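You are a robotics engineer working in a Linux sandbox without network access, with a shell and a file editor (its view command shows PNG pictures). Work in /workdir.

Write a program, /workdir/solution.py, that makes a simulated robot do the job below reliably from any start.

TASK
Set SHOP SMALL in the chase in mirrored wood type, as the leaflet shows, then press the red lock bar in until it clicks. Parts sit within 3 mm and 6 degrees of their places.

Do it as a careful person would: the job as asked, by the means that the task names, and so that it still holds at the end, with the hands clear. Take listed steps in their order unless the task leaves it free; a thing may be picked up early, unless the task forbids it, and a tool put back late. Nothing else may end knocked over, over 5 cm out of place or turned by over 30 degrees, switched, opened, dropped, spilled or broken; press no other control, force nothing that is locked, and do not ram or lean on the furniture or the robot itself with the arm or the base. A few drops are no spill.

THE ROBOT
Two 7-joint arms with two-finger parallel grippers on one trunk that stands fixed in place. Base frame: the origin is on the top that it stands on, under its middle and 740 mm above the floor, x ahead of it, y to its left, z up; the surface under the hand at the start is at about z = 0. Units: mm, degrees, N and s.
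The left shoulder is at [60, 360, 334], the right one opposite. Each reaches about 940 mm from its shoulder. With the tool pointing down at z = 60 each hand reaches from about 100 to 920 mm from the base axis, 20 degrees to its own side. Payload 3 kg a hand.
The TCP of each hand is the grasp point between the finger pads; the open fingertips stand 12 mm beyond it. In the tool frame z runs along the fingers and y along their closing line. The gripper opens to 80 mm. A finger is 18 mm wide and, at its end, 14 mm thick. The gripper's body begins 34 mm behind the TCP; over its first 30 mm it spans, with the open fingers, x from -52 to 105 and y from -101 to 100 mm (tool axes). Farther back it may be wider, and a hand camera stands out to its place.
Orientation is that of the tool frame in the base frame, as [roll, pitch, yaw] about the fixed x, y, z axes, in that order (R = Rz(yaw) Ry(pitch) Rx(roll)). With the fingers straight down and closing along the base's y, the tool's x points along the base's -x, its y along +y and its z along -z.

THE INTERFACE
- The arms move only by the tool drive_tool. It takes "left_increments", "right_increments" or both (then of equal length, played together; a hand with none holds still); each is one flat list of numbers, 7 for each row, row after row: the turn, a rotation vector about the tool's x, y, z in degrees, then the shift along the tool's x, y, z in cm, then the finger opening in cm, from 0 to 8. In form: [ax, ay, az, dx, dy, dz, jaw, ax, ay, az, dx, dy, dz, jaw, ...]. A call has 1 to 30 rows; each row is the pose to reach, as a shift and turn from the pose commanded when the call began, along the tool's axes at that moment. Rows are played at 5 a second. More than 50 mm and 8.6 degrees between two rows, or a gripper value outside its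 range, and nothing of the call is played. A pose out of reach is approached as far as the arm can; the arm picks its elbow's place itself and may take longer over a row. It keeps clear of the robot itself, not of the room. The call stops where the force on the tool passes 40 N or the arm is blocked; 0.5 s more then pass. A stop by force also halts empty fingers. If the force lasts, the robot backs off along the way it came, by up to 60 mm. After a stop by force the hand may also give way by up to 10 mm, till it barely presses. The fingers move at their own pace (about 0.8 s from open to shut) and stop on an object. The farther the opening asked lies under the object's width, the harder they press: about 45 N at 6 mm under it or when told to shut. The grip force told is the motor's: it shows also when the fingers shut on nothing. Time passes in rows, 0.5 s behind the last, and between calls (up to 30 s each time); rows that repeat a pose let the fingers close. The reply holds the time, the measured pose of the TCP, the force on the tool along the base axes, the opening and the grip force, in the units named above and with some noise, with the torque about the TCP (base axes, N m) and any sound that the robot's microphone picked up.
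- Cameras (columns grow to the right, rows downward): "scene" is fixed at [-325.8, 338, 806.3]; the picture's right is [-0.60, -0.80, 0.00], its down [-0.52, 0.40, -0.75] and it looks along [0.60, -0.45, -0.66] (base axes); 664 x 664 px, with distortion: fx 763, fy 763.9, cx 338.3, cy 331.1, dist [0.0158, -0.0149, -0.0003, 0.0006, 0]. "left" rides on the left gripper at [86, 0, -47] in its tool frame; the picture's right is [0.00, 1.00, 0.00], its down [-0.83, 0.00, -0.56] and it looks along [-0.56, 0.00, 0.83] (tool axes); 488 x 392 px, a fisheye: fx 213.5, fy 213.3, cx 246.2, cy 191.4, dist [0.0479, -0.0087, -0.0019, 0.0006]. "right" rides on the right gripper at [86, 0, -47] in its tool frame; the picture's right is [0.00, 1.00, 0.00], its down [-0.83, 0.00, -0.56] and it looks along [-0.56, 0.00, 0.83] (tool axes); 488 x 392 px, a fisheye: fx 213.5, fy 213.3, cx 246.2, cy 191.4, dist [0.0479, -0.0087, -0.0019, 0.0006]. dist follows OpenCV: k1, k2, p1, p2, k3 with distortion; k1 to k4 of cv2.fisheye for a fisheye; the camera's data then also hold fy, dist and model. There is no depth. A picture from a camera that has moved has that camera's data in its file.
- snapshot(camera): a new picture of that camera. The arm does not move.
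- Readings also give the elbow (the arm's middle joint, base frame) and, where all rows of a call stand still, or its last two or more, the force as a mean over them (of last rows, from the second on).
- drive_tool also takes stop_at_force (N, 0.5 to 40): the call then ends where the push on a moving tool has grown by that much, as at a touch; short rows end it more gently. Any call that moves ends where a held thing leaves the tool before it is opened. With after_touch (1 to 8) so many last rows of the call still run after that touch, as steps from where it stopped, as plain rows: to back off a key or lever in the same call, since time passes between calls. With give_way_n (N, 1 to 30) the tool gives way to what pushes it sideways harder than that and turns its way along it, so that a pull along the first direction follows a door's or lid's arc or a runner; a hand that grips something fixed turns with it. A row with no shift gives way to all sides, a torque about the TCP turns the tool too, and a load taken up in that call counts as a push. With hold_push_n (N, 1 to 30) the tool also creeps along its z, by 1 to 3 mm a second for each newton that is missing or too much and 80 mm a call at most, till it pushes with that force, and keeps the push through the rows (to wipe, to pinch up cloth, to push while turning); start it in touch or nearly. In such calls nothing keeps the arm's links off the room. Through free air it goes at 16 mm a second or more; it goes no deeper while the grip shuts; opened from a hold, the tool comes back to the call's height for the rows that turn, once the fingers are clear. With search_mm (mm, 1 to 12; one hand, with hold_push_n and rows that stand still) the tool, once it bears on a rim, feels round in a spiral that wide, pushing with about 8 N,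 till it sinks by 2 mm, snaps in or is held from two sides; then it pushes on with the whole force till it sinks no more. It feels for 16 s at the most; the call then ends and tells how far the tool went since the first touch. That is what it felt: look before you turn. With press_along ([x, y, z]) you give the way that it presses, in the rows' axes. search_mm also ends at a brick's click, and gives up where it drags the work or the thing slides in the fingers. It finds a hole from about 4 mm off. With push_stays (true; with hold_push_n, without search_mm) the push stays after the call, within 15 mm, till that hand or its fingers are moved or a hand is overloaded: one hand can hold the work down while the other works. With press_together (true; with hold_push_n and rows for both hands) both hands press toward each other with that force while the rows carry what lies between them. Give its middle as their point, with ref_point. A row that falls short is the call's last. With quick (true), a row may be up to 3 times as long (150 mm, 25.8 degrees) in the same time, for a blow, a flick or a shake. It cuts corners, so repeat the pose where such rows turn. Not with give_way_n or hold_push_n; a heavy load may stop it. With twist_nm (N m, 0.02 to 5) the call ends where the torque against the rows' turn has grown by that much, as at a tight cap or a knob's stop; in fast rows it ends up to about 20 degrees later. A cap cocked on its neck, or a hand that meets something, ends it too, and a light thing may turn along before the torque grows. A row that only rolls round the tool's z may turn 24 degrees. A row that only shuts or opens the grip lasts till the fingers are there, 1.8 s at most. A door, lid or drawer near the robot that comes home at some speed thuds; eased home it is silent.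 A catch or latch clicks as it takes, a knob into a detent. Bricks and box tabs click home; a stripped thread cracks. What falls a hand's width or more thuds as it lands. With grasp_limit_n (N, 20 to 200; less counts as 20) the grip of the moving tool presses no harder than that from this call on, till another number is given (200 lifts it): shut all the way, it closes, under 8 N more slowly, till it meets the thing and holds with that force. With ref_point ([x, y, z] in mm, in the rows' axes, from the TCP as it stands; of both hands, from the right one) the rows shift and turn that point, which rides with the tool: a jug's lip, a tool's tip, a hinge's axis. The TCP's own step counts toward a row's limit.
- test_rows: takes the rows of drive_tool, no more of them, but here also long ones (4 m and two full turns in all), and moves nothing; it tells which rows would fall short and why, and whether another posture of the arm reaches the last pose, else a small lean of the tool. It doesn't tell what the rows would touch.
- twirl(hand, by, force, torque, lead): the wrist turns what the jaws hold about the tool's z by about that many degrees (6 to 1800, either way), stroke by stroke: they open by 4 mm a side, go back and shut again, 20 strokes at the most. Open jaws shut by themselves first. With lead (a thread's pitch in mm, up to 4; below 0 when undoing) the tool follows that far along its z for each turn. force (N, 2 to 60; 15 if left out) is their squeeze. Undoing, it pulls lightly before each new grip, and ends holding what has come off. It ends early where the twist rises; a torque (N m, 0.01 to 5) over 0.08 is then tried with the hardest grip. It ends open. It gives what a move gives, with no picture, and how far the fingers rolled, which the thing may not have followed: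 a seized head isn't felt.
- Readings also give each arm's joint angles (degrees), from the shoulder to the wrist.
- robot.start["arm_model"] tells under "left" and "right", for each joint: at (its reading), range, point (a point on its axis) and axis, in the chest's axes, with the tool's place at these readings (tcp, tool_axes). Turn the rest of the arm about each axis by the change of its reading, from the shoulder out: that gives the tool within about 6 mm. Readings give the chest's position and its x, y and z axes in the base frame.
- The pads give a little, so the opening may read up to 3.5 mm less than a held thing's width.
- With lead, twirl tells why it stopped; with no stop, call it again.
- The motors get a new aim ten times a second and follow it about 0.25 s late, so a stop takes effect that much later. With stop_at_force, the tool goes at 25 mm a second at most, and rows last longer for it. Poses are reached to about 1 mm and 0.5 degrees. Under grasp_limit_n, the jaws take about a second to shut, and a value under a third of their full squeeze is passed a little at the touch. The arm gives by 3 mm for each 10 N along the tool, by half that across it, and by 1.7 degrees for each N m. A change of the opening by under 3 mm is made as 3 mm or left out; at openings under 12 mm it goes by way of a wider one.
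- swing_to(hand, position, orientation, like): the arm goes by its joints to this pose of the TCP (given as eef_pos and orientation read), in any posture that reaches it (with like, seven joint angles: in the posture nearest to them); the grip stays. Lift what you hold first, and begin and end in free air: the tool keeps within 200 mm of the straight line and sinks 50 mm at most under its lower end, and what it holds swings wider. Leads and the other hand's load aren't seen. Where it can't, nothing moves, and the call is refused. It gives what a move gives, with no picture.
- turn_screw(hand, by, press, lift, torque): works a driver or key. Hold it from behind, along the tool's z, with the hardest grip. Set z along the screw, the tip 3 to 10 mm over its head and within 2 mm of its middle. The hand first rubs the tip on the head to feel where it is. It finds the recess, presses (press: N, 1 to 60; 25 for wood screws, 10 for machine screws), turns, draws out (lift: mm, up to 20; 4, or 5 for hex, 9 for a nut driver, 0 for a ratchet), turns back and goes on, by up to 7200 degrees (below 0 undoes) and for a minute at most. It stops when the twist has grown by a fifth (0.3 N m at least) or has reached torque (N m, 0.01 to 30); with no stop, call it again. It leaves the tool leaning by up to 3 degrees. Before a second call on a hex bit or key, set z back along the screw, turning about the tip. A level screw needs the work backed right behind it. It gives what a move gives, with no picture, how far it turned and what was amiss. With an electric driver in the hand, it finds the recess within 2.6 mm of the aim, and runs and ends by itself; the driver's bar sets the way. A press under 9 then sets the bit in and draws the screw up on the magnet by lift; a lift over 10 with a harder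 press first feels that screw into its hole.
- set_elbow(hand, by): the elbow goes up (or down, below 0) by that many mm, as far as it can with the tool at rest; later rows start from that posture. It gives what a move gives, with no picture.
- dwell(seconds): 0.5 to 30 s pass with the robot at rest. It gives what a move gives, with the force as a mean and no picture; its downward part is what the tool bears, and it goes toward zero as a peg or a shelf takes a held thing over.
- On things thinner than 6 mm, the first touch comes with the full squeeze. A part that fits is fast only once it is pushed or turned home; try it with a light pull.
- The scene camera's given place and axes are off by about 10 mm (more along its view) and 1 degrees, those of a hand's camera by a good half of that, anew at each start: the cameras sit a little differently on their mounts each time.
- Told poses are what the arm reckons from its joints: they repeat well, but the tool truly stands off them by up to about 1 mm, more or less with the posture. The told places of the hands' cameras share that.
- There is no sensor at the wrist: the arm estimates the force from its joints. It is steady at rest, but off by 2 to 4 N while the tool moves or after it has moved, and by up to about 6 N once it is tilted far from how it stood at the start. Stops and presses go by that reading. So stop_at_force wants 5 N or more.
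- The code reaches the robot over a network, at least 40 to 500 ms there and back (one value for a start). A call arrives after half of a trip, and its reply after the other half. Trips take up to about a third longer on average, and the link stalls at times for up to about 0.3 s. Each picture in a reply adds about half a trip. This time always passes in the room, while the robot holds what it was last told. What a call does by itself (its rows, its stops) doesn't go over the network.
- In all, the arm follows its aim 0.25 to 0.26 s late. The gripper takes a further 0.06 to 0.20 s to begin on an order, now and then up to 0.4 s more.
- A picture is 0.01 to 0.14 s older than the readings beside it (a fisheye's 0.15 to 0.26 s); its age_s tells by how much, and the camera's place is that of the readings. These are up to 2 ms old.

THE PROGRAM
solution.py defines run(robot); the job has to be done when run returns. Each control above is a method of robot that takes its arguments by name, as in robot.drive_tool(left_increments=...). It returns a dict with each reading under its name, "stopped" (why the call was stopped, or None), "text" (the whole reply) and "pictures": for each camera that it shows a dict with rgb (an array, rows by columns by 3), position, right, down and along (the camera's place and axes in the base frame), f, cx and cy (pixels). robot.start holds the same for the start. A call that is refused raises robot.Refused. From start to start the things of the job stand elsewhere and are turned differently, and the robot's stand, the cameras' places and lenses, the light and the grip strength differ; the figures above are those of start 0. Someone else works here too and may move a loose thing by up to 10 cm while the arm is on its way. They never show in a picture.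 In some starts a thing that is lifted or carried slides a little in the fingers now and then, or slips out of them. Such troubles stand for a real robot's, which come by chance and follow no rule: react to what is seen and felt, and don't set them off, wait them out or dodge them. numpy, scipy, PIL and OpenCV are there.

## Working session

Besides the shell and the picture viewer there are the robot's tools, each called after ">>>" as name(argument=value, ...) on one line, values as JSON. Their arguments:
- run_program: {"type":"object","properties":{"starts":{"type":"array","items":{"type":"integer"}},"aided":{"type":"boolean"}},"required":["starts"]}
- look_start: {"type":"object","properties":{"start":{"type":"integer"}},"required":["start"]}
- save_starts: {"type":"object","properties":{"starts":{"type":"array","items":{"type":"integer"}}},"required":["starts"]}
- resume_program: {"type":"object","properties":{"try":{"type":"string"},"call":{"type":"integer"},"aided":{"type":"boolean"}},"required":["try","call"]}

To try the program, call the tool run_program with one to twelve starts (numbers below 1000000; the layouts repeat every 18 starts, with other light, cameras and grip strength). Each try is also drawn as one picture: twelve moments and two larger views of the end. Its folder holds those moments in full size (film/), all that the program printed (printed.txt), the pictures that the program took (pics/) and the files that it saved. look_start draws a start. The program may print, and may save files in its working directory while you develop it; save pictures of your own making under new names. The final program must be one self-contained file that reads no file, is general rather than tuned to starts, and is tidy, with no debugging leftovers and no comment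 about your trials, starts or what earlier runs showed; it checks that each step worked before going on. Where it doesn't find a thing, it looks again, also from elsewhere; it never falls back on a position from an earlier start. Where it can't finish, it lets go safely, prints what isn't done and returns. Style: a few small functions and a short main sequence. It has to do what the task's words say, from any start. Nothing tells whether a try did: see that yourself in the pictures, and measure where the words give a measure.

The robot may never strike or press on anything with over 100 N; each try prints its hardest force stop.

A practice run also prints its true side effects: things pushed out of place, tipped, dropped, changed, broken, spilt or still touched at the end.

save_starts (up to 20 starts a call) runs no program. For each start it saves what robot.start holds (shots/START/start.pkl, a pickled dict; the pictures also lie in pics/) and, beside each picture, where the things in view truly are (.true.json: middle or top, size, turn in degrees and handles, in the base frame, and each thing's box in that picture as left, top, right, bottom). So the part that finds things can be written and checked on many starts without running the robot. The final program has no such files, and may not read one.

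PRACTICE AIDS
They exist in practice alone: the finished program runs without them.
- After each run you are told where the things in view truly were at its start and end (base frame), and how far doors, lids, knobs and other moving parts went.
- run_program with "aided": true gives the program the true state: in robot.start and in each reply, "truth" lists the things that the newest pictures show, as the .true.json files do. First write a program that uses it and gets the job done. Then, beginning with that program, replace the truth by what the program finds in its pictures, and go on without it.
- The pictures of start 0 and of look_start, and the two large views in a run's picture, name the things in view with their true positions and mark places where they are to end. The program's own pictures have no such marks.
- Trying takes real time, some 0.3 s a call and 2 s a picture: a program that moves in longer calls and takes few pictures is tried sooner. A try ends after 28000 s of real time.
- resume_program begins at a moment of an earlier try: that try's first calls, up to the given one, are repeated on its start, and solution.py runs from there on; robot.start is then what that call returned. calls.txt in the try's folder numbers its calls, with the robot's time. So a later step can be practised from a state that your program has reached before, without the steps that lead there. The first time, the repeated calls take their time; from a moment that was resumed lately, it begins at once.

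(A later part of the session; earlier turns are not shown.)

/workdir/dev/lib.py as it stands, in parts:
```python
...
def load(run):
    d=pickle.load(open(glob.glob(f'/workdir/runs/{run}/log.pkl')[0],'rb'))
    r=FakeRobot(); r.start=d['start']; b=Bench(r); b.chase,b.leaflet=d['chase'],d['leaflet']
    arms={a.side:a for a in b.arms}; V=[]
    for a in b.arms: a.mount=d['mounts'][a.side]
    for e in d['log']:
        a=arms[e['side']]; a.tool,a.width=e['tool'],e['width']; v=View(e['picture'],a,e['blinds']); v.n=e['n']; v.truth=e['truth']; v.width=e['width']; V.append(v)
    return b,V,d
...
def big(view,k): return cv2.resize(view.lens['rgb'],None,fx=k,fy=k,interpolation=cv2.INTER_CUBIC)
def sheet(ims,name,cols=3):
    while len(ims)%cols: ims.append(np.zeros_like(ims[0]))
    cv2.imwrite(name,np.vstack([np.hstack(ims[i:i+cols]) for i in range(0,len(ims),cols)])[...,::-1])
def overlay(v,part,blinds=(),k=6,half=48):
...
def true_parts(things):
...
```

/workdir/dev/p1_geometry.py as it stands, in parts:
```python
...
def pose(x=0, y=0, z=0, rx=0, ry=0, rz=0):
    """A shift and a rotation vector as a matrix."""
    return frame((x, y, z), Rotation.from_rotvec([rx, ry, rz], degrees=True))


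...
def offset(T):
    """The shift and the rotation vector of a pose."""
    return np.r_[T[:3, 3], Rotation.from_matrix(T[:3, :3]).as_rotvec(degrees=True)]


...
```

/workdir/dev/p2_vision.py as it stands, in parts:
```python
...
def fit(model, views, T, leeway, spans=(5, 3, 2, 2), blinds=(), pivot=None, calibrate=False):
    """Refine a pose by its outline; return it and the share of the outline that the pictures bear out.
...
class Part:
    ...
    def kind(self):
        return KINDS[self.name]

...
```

>>> run_program(starts=[0], aided=true)

```text
start 0: the program ran to its end; ended at 718 s after 443 calls; force stops 0; side effects: none; picture: runs/017_start0/film.png
truly, at the start (base frame, mm): type letter s middle [154.0, 72.0, 12.0], turned -139.0 degrees; type letter h middle [566.0, 221.0, 12.0], turned -111.0 degrees; type letter o middle [283.0, 16.0, 12.0], turned -52.0 degrees; type letter p middle [397.0, 154.0, 12.0], turned -87.0 degrees; type letter s middle [404.0, 13.0, 12.0], turned 56.0 degrees; type letter m middle [562.0, 155.0, 12.0], turned 139.0 degrees; type letter a middle [236.0, -219.0, 12.0], turned -84.0 degrees; type letter l middle [136.0, 157.0, 12.0], turned 152.0 degrees; type letter l middle [320.0, 227.0, 12.0], turned -82.0 degrees; spacing block middle [300.0, -401.0, 9.0], turned -155.0 degrees; spacing strip middle [256.0, -299.0, 9.0], turned -171.0 degrees; lock bar middle [577.0, -453.0, 10.0], turned 119.0 degrees; type setting leaflet middle [605.0, -124.0, 133.0], turned -81.0 degrees
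truly, at the end (base frame, mm): type letter s middle [364.0, -204.0, 18.0], turned 90.0 degrees; type letter h middle [417.0, -178.0, 18.0], turned -90.0 degrees; type letter o middle [417.0, -151.0, 18.0], turned -90.0 degrees; type letter p middle [417.0, -126.0, 18.0], turned -90.0 degrees; type letter s middle [417.0, -204.0, 18.0], turned 90.0 degrees; type letter m middle [364.0, -174.0, 18.0], turned -90.0 degrees; type letter a middle [364.0, -140.0, 18.0], turned -90.0 degrees; type letter l middle [364.0, -94.0, 18.0], turned -90.0 degrees; type letter l middle [364.0, -114.0, 18.0], turned -90.0 degrees; spacing block middle [416.0, -100.0, 15.0], turned 90.0 degrees; spacing strip middle [390.0, -150.0, 15.0], turned 90.0 degrees; lock bar middle [286.0, 71.0, 9.0], turned -150.0 degrees; type setting leaflet middle [605.0, -124.0, 133.0], turned -81.0 degrees
ress -2.0 -2.166869499974119 [0.5, 0.9, 0.4]
press -3.0 -2.2668694999741206 [0.4, 0.7, -0.1]
press -4.0 -4.766869499974121 [0.6, 1.4, -0.3]
press -5.0 -4.666869499974119 [0.7, 1.0, -0.4]
press -6.0 -5.666869499974119 [0.1, 1.7, -0.4]
press -7.0 -7.266869499974121 [0.1, 1.1, -1.0]
press -8.0 -8.26686949997412 [-0.1, 1.2, -0.2]
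press -9.0 -8.16686949997412 [0.0, 0.9, -0.4]
t: 713.6
left_eef_pos: [314.3, 613.4, 515.9]
left_orientation: [180.0, 0.2, -180.0]
left_contact_force: [0.6, 1.5, -0.1]
left_mean force: [0.68, 1.46, 0.01]
left_ft_torque: [-0.22, 0.18, 0.04]
left_grip_width: 80.0
left_grip_force: 0.2
left_joint angles: [-45.7, -35.0, 0.5, 125.0, 0.4, 89.8, -45.4]
left_elbow: [-19.0, 277.9, 640.0]
right_eef_pos: [333.3, -150.7, 45.6]
right_orientation: [179.8, 0.1, 0.1]
right_contact_force: [0.0, 0.9, -0.4]
right_mean force: [0.06, 0.88, -0.4]
right_ft_torque: [-0.16, -0.04, 0.01]
right_grip_width: 0.0
right_grip_force: 33.6
right_joint angles: [41.0, 11.1, -2.4, 163.9, 4.4, 5.2, -145.8]
right_elbow: [169.1, -270.0, 627.8]
right joints allow a turn about the tool's z of: [310.0, -120.0]
chest position: [0.0, 0.2, 334.2]
chest axes: [[1.0, 0.0, 0.0], [0.0, 1.0, 0.0], [0.0, 0.0, 1.0]]
chase [ 0.3 -0.2 -0.3  0.1 -0.1  0.1] 0.9281437125748503
set S [ 0.2 -0.   0.3  0.  -0.1  0.3] 0.8545454545454545
chase [ 0.3 -0.2 -0.3  0.1 -0.1  0.1] 0.9281437125748503
set H [-0.6 -0.2  0.2  0.  -0.1 -0. ] 0.922077922077922
chase [ 0.3 -0.2 -0.3  0.1 -0.1  0.1] 0.9281437125748503
set O [ 0.1 -0.2  0.2  0.1 -0.1 -0.1] 1.0
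chase [ 0.3 -0.2 -0.3  0.1 -0.1  0.1] 0.9281437125748503
set P [-0.  -0.1  0.4 -0.   0.1  0.1] 0.9230769230769231
chase [ 0.3 -0.2 -0.3  0.1 -0.1  0.1] 0.9281437125748503
set block [-1.1  0.5  0.4 -0.   0.1  0.1] 0.6458333333333334
chase [ 0.3 -0.2 -0.3  0.1 -0.1  0.1] 0.9281437125748503
set strip [-1.1 -0.2  0.3 -0.1  0.1 -0.1] 0.896551724137931
chase [ 0.3 -0.2 -0.3  0.1 -0.1  0.1] 0.9281437125748503
set S [-0.5 -0.3  0.3 -0.   0.1  0. ] 0.8448275862068966
chase [ 0.3 -0.2 -0.3  0.1 -0.1  0.1] 0.9281437125748503
set M [ 0.5 -0.   0.2 -0.1  0.1 -0.2] 0.9565217391304348
chase [ 0.3 -0.2 -0.3  0.1 -0.1  0.1] 0.9281437125748503
set A [-0.6  0.2  0.4 -0.   0.1 -0. ] 0.7611940298507462
chase [ 0.3 -0.2 -0.3  0.1 -0.1  0.1] 0.9281437125748503
set L [-2.   0.2  0.4 -0.1  0.1 -0.3] 1.0
chase [ 0.3 -0.2 -0.3  0.1 -0.1  0.1] 0.9281437125748503
set L [-1.9 -0.3  0.5 -0.1  0.1 -0.2] 0.8125
cpu 54.520372394 robot t 717.4 chase [ 380.5 -150.    -0. ] -90.02804346077505
```

```bash
cd /workdir/runs/017_start0; grep -v "^chase" printed.txt | cut -c1-260 | awk '/take L/{f=1} f' | head -60 | grep -v "^press"
cd /workdir/dev; python - <<'E'
exec(open('/workdir/dev/lib.py').read())
b,V,d=load('017_start0'); print(len(V),[v.n for v in V][44:])
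sheet([big(v,.8) for v in V[-12:]],'/tmp/a.png',4)
E
```

```text
take L(320.6,226.6,11.4 y-81.3 r185 s0.98) right -1.6107458034668223 [   0.     0.    23.5 -180.     0.     0. ] to [ 346.9 -115.6    6. ] [ 60.7  38.4   5.6 105.6  -6.   36.3 -28.8] [ 48.9   9.8  -6.9 159.2   6.3  11.1 -54.1]
held L [-0.8  0.   0.2  0.1  0.1 -0.4] 0.875
  at [-2.3  0.1 26.8  0.1 -0.1 -0.1] [0.3, 0.3, -0.2]
  at [-2.6  0.2 12.   0.1 -0.1 -0.1] [0.6, 0.8, 0.3]
  at [-2.6  0.2 12.1  0.1 -0.1  0. ] [0.6, 1.0, 0.4]
  at [-2.9 -0.2  1.5 -0.3  0.2  0. ] [0.6, 1.1, 0.4]
  at [ 0.5  0.1  1.1  0.1  0.1 -0.1] [-0.5, 4.5, -0.5]
  at [ 0.5  0.   0.6 -0.1 -0.1 -0.1] [0.5, 6.3, 1.7]
set L [-0.6  0.1 -0.4  0.2 -0.1  0.6] 0.9
take L(137.1,157.2,11.6 y152.1 r185 s0.98) right -0.16240401981339764 [   0.     0.    23.5 -180.     0.     0. ] to [346.9 -95.6   6. ] [102.5  25.7 -18.8 131.5  19.2  25.2  95.8] [ 51.1  11.1  -7.  156.9   6.5  12.2 -52. ]
held L [ 1.4 -0.7 -0.1  0.  -0.6 -0.2] 0.6956521739130435
  at [-2.   0.5 27.5 -0.2  0.2 -0.2] [0.7, 0.3, -1.4]
  at [-3.1 -0.3 11.6  0.2 -0.1  0.2] [0.0, 0.9, -1.3]
  at [ 0.7  0.3 12.6  0.2 -0.1  0.1] [0.1, 1.3, -1.3]
  at [ 0.4  0.4  1.  -0.   0.1 -0.2] [0.7, 0.6, 0.5]
  at [ 0.6 -1.3  0.9 -0.   0.1 -0.2] [0.6, -0.2, -0.9]
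  at [ 0.9  0.2  1.3 -0.   0.1  0.3] [0.2, 1.0, 0.0]
set L [-0.5 -0.1  0.1  0.  -0.1 -0.1] 0.9333333333333333
  pushed [ 0.3 -0.7  0.3  0.1 -0.1  0.5] [-1.1, 1.0, -1.1]
  pushed [ 0.2 -0.1  0.1 -0.4 -0.   0.1] [-0.1, 1.6, -0.3]
  pushed [0.3 0.2 0.2 0.  0.1 0.2] [-2.1, -0.9, 0.1]
set S [-0.1  0.4  0.1  0.  -0.  -0.3] 0.9166666666666666
set M [ 0.7  0.3  0.  -0.  -0.  -0.1] 0.9634146341463414
set A [-0.4  0.4  0.1 -0.1 -0.   0.2] 0.8507462686567164
set L [-2.   1.  -0.  -0.1 -0.   0.2] 1.0
set L [-2.2  0.6 -0.  -0.  -0.   0. ] 1.0
take bar(575.8,-452.1,7.5 y119.0 r315 s0.68) right -0.20042336346433803 [ -48.    10.     7.5    0.   127.3 -127.3] to [294.3 113.5  10.5] [ -15.5   27.6    0.7  127.6    3.9   23.6 -137.5] [  59.9   29.9    1.4  122.2    3.1   27.1 -150.7]
held bar [-0.1  0.3 -0.2 -0.  -0.  -0.3] 0.9444444444444444
take bar(286.0,129.6,8.0 y-150.8 r392 s0.73) right -0.6395549371749566 [ -48.    10.     7.5    0.   127.3 -127.3] to [204.3  -6.4  10.4] [  60.7   30.5    0.8  121.2   -0.1   28.4 -147.8] [  63.6   14.9    0.8  150.5    0.5   14.8 -145.3]
held bar [-0.9  0.3 -0.1  0.   0.   0.2] 0.9818181818181818
take bar(196.3,9.7,8.0 y-150.7 r346 s0.84) right -0.6793188371177105 [ -48.    10.     7.5    0.   127.3 -127.3] to [174.3 113.6  10.5] [  63.6   15.4    0.8  150.3    0.5   14.5 -145.4] [  72.9   25.     0.2  131.2    0.7   24.  -136.8]
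held bar [-1.1  0.  -0.1  0.   0.   0.1] 0.9464285714285714
take bar(165.6,130.2,8.0 y-150.6 r349 s0.83) right -0.5988747940960066 [ -48.    10.     7.5    0.   127.3 -127.3] to [294.3  53.5  10.8] [  72.3   25.5    0.7  131.4    3.2   22.8 -139.3] [  56.7   24.4    1.5  132.5    2.5   23.1 -153.6]
held bar [-0.2  0.  -0.1 -0.   0.  -0.1] 0.9821428571428571
t: 713.6
left_eef_pos: [314.3, 613.4, 515.9]
left_orientation: [180.0, 0.2, -180.0]
left_contact_force: [0.6, 1.5, -0.1]
left_mean force: [0.68, 1.46, 0.01]
left_ft_torque: [-0.22, 0.18, 0.04]
60 [324, 334, 337, 352, 356, 359, 362, 373, 379, 387, 393, 400, 406, 413, 419, 443]
```

View /tmp/a.png

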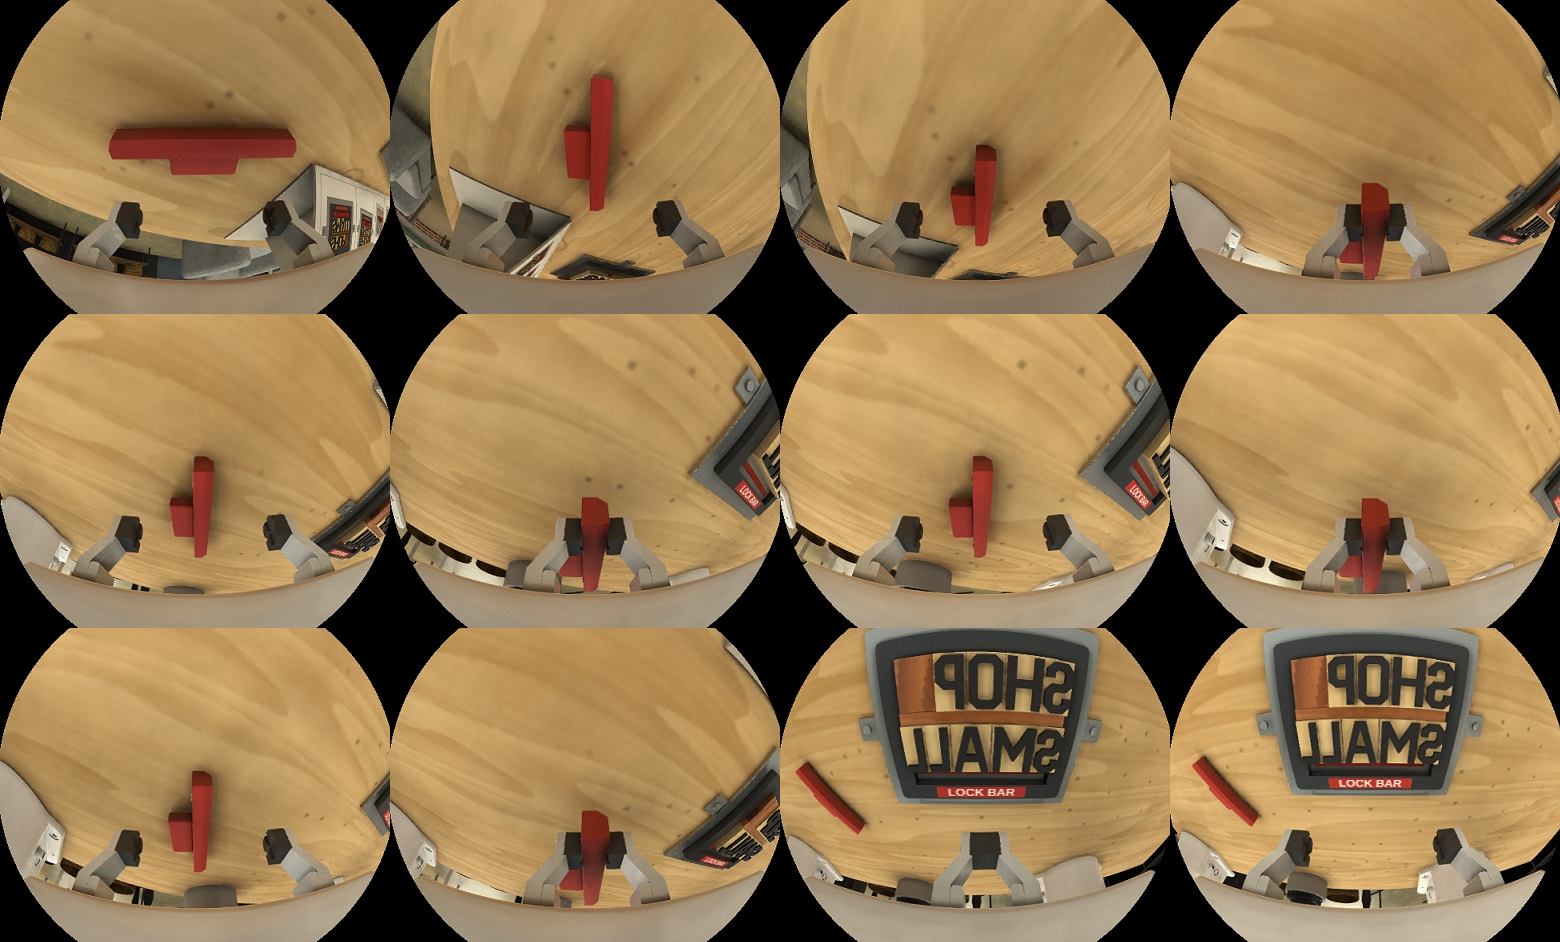

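```bash
cd /workdir/dev; cat > t_bar.py <<'E'
exec(open('/workdir/dev/lib.py').read())
b,V,d=load('017_start0'); ims=[]
for i in (48,49,50,52,54,58):
    v=V[i]; p=[p for p in true_parts(v.truth) if p.name=='bar'][0]; print([t for t in v.truth if t['name']=='lock bar'])
    T,s=fit(p.kind.edges,[v],p.pose,(3,3,.1,.1,.1,3),pivot=pose(*p.middle)); q=Part('bar',T,0,s)
    T2,s2=fit(p.kind.edges,[v],p.pose,(3,3,3,3,3,3),pivot=pose(*p.middle)); print(offset(inv(p.pose)@T),s,offset(inv(p.pose)@T2),s2)
    ims.append(overlay(v,q,k=2.4,half=125))
sheet(ims,'/tmp/a.png',3)
E
python t_bar.py
```

```text
[{'name': 'lock bar', 'centre': [577.0, -453.0, 10.0], 'size': [130.0, 20.0, 36.0], 'yaw': 119.0, 'tilt': 90, 'foot_top_z': [0.0, 20.0]}]
[-0.5 -0.  -0.7  0.   0.1 -0. ] 0.3688888888888889 [-0.7 -4.2  1.9 -1.1  0.1  0.1] 0.6311111111111111
[{'name': 'lock bar', 'centre': [577.0, -453.0, 10.0], 'size': [130.0, 20.0, 36.0], 'yaw': 119.0, 'tilt': 90, 'foot_top_z': [0.0, 20.0]}]
[ 0.  -0.1 -1.1 -0.   0.  -0. ] 0.6228070175438597 [ 1.1 -3.3 -0.6 -1.6  0.   0.7] 0.6929824561403509
[{'name': 'lock bar', 'centre': [577.0, -453.0, 10.0], 'size': [130.0, 20.0, 36.0], 'yaw': 119.0, 'tilt': 90, 'foot_top_z': [0.0, 20.0]}]
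[-0.6 -0.1 -1.4 -0.   0.  -0. ] 0.6271929824561403 [ 0.9 -2.7 -1.2 -1.  -0.1  0.2] 0.8291457286432161
[{'name': 'lock bar', 'centre': [286.0, 131.0, 10.0], 'size': [130.0, 20.0, 36.0], 'yaw': -151.0, 'tilt': 90, 'foot_top_z': [0.0, 20.0]}]
[-0.4 -0.1 -1.3 -0.   0.3 -0. ] 0.6447368421052632 [ 1.  -2.8 -1.1 -0.6  0.2  0.2] 0.7017543859649122
[{'name': 'lock bar', 'centre': [196.0, 11.0, 10.0], 'size': [130.0, 20.0, 36.0], 'yaw': -151.0, 'tilt': 90, 'foot_top_z': [0.0, 20.0]}]
[-0.9 -0.1 -1.4 -0.   0.4 -0. ] 0.7236180904522613 [ 0.6 -2.5 -1.2 -0.3  0.2  0.5] 0.8140703517587939
[{'name': 'lock bar', 'centre': [286.0, 71.0, 9.0], 'size': [130.0, 20.0, 36.0], 'yaw': -150.0, 'tilt': 100, 'foot_top_z': [-4.0, 22.0]}]
[ 0.3  0.   2.5  0.  -0.3  0. ] 0.47619047619047616 [ 0.   0.9  2.2 11.2  0.2  0.3] 0.6798245614035088
```

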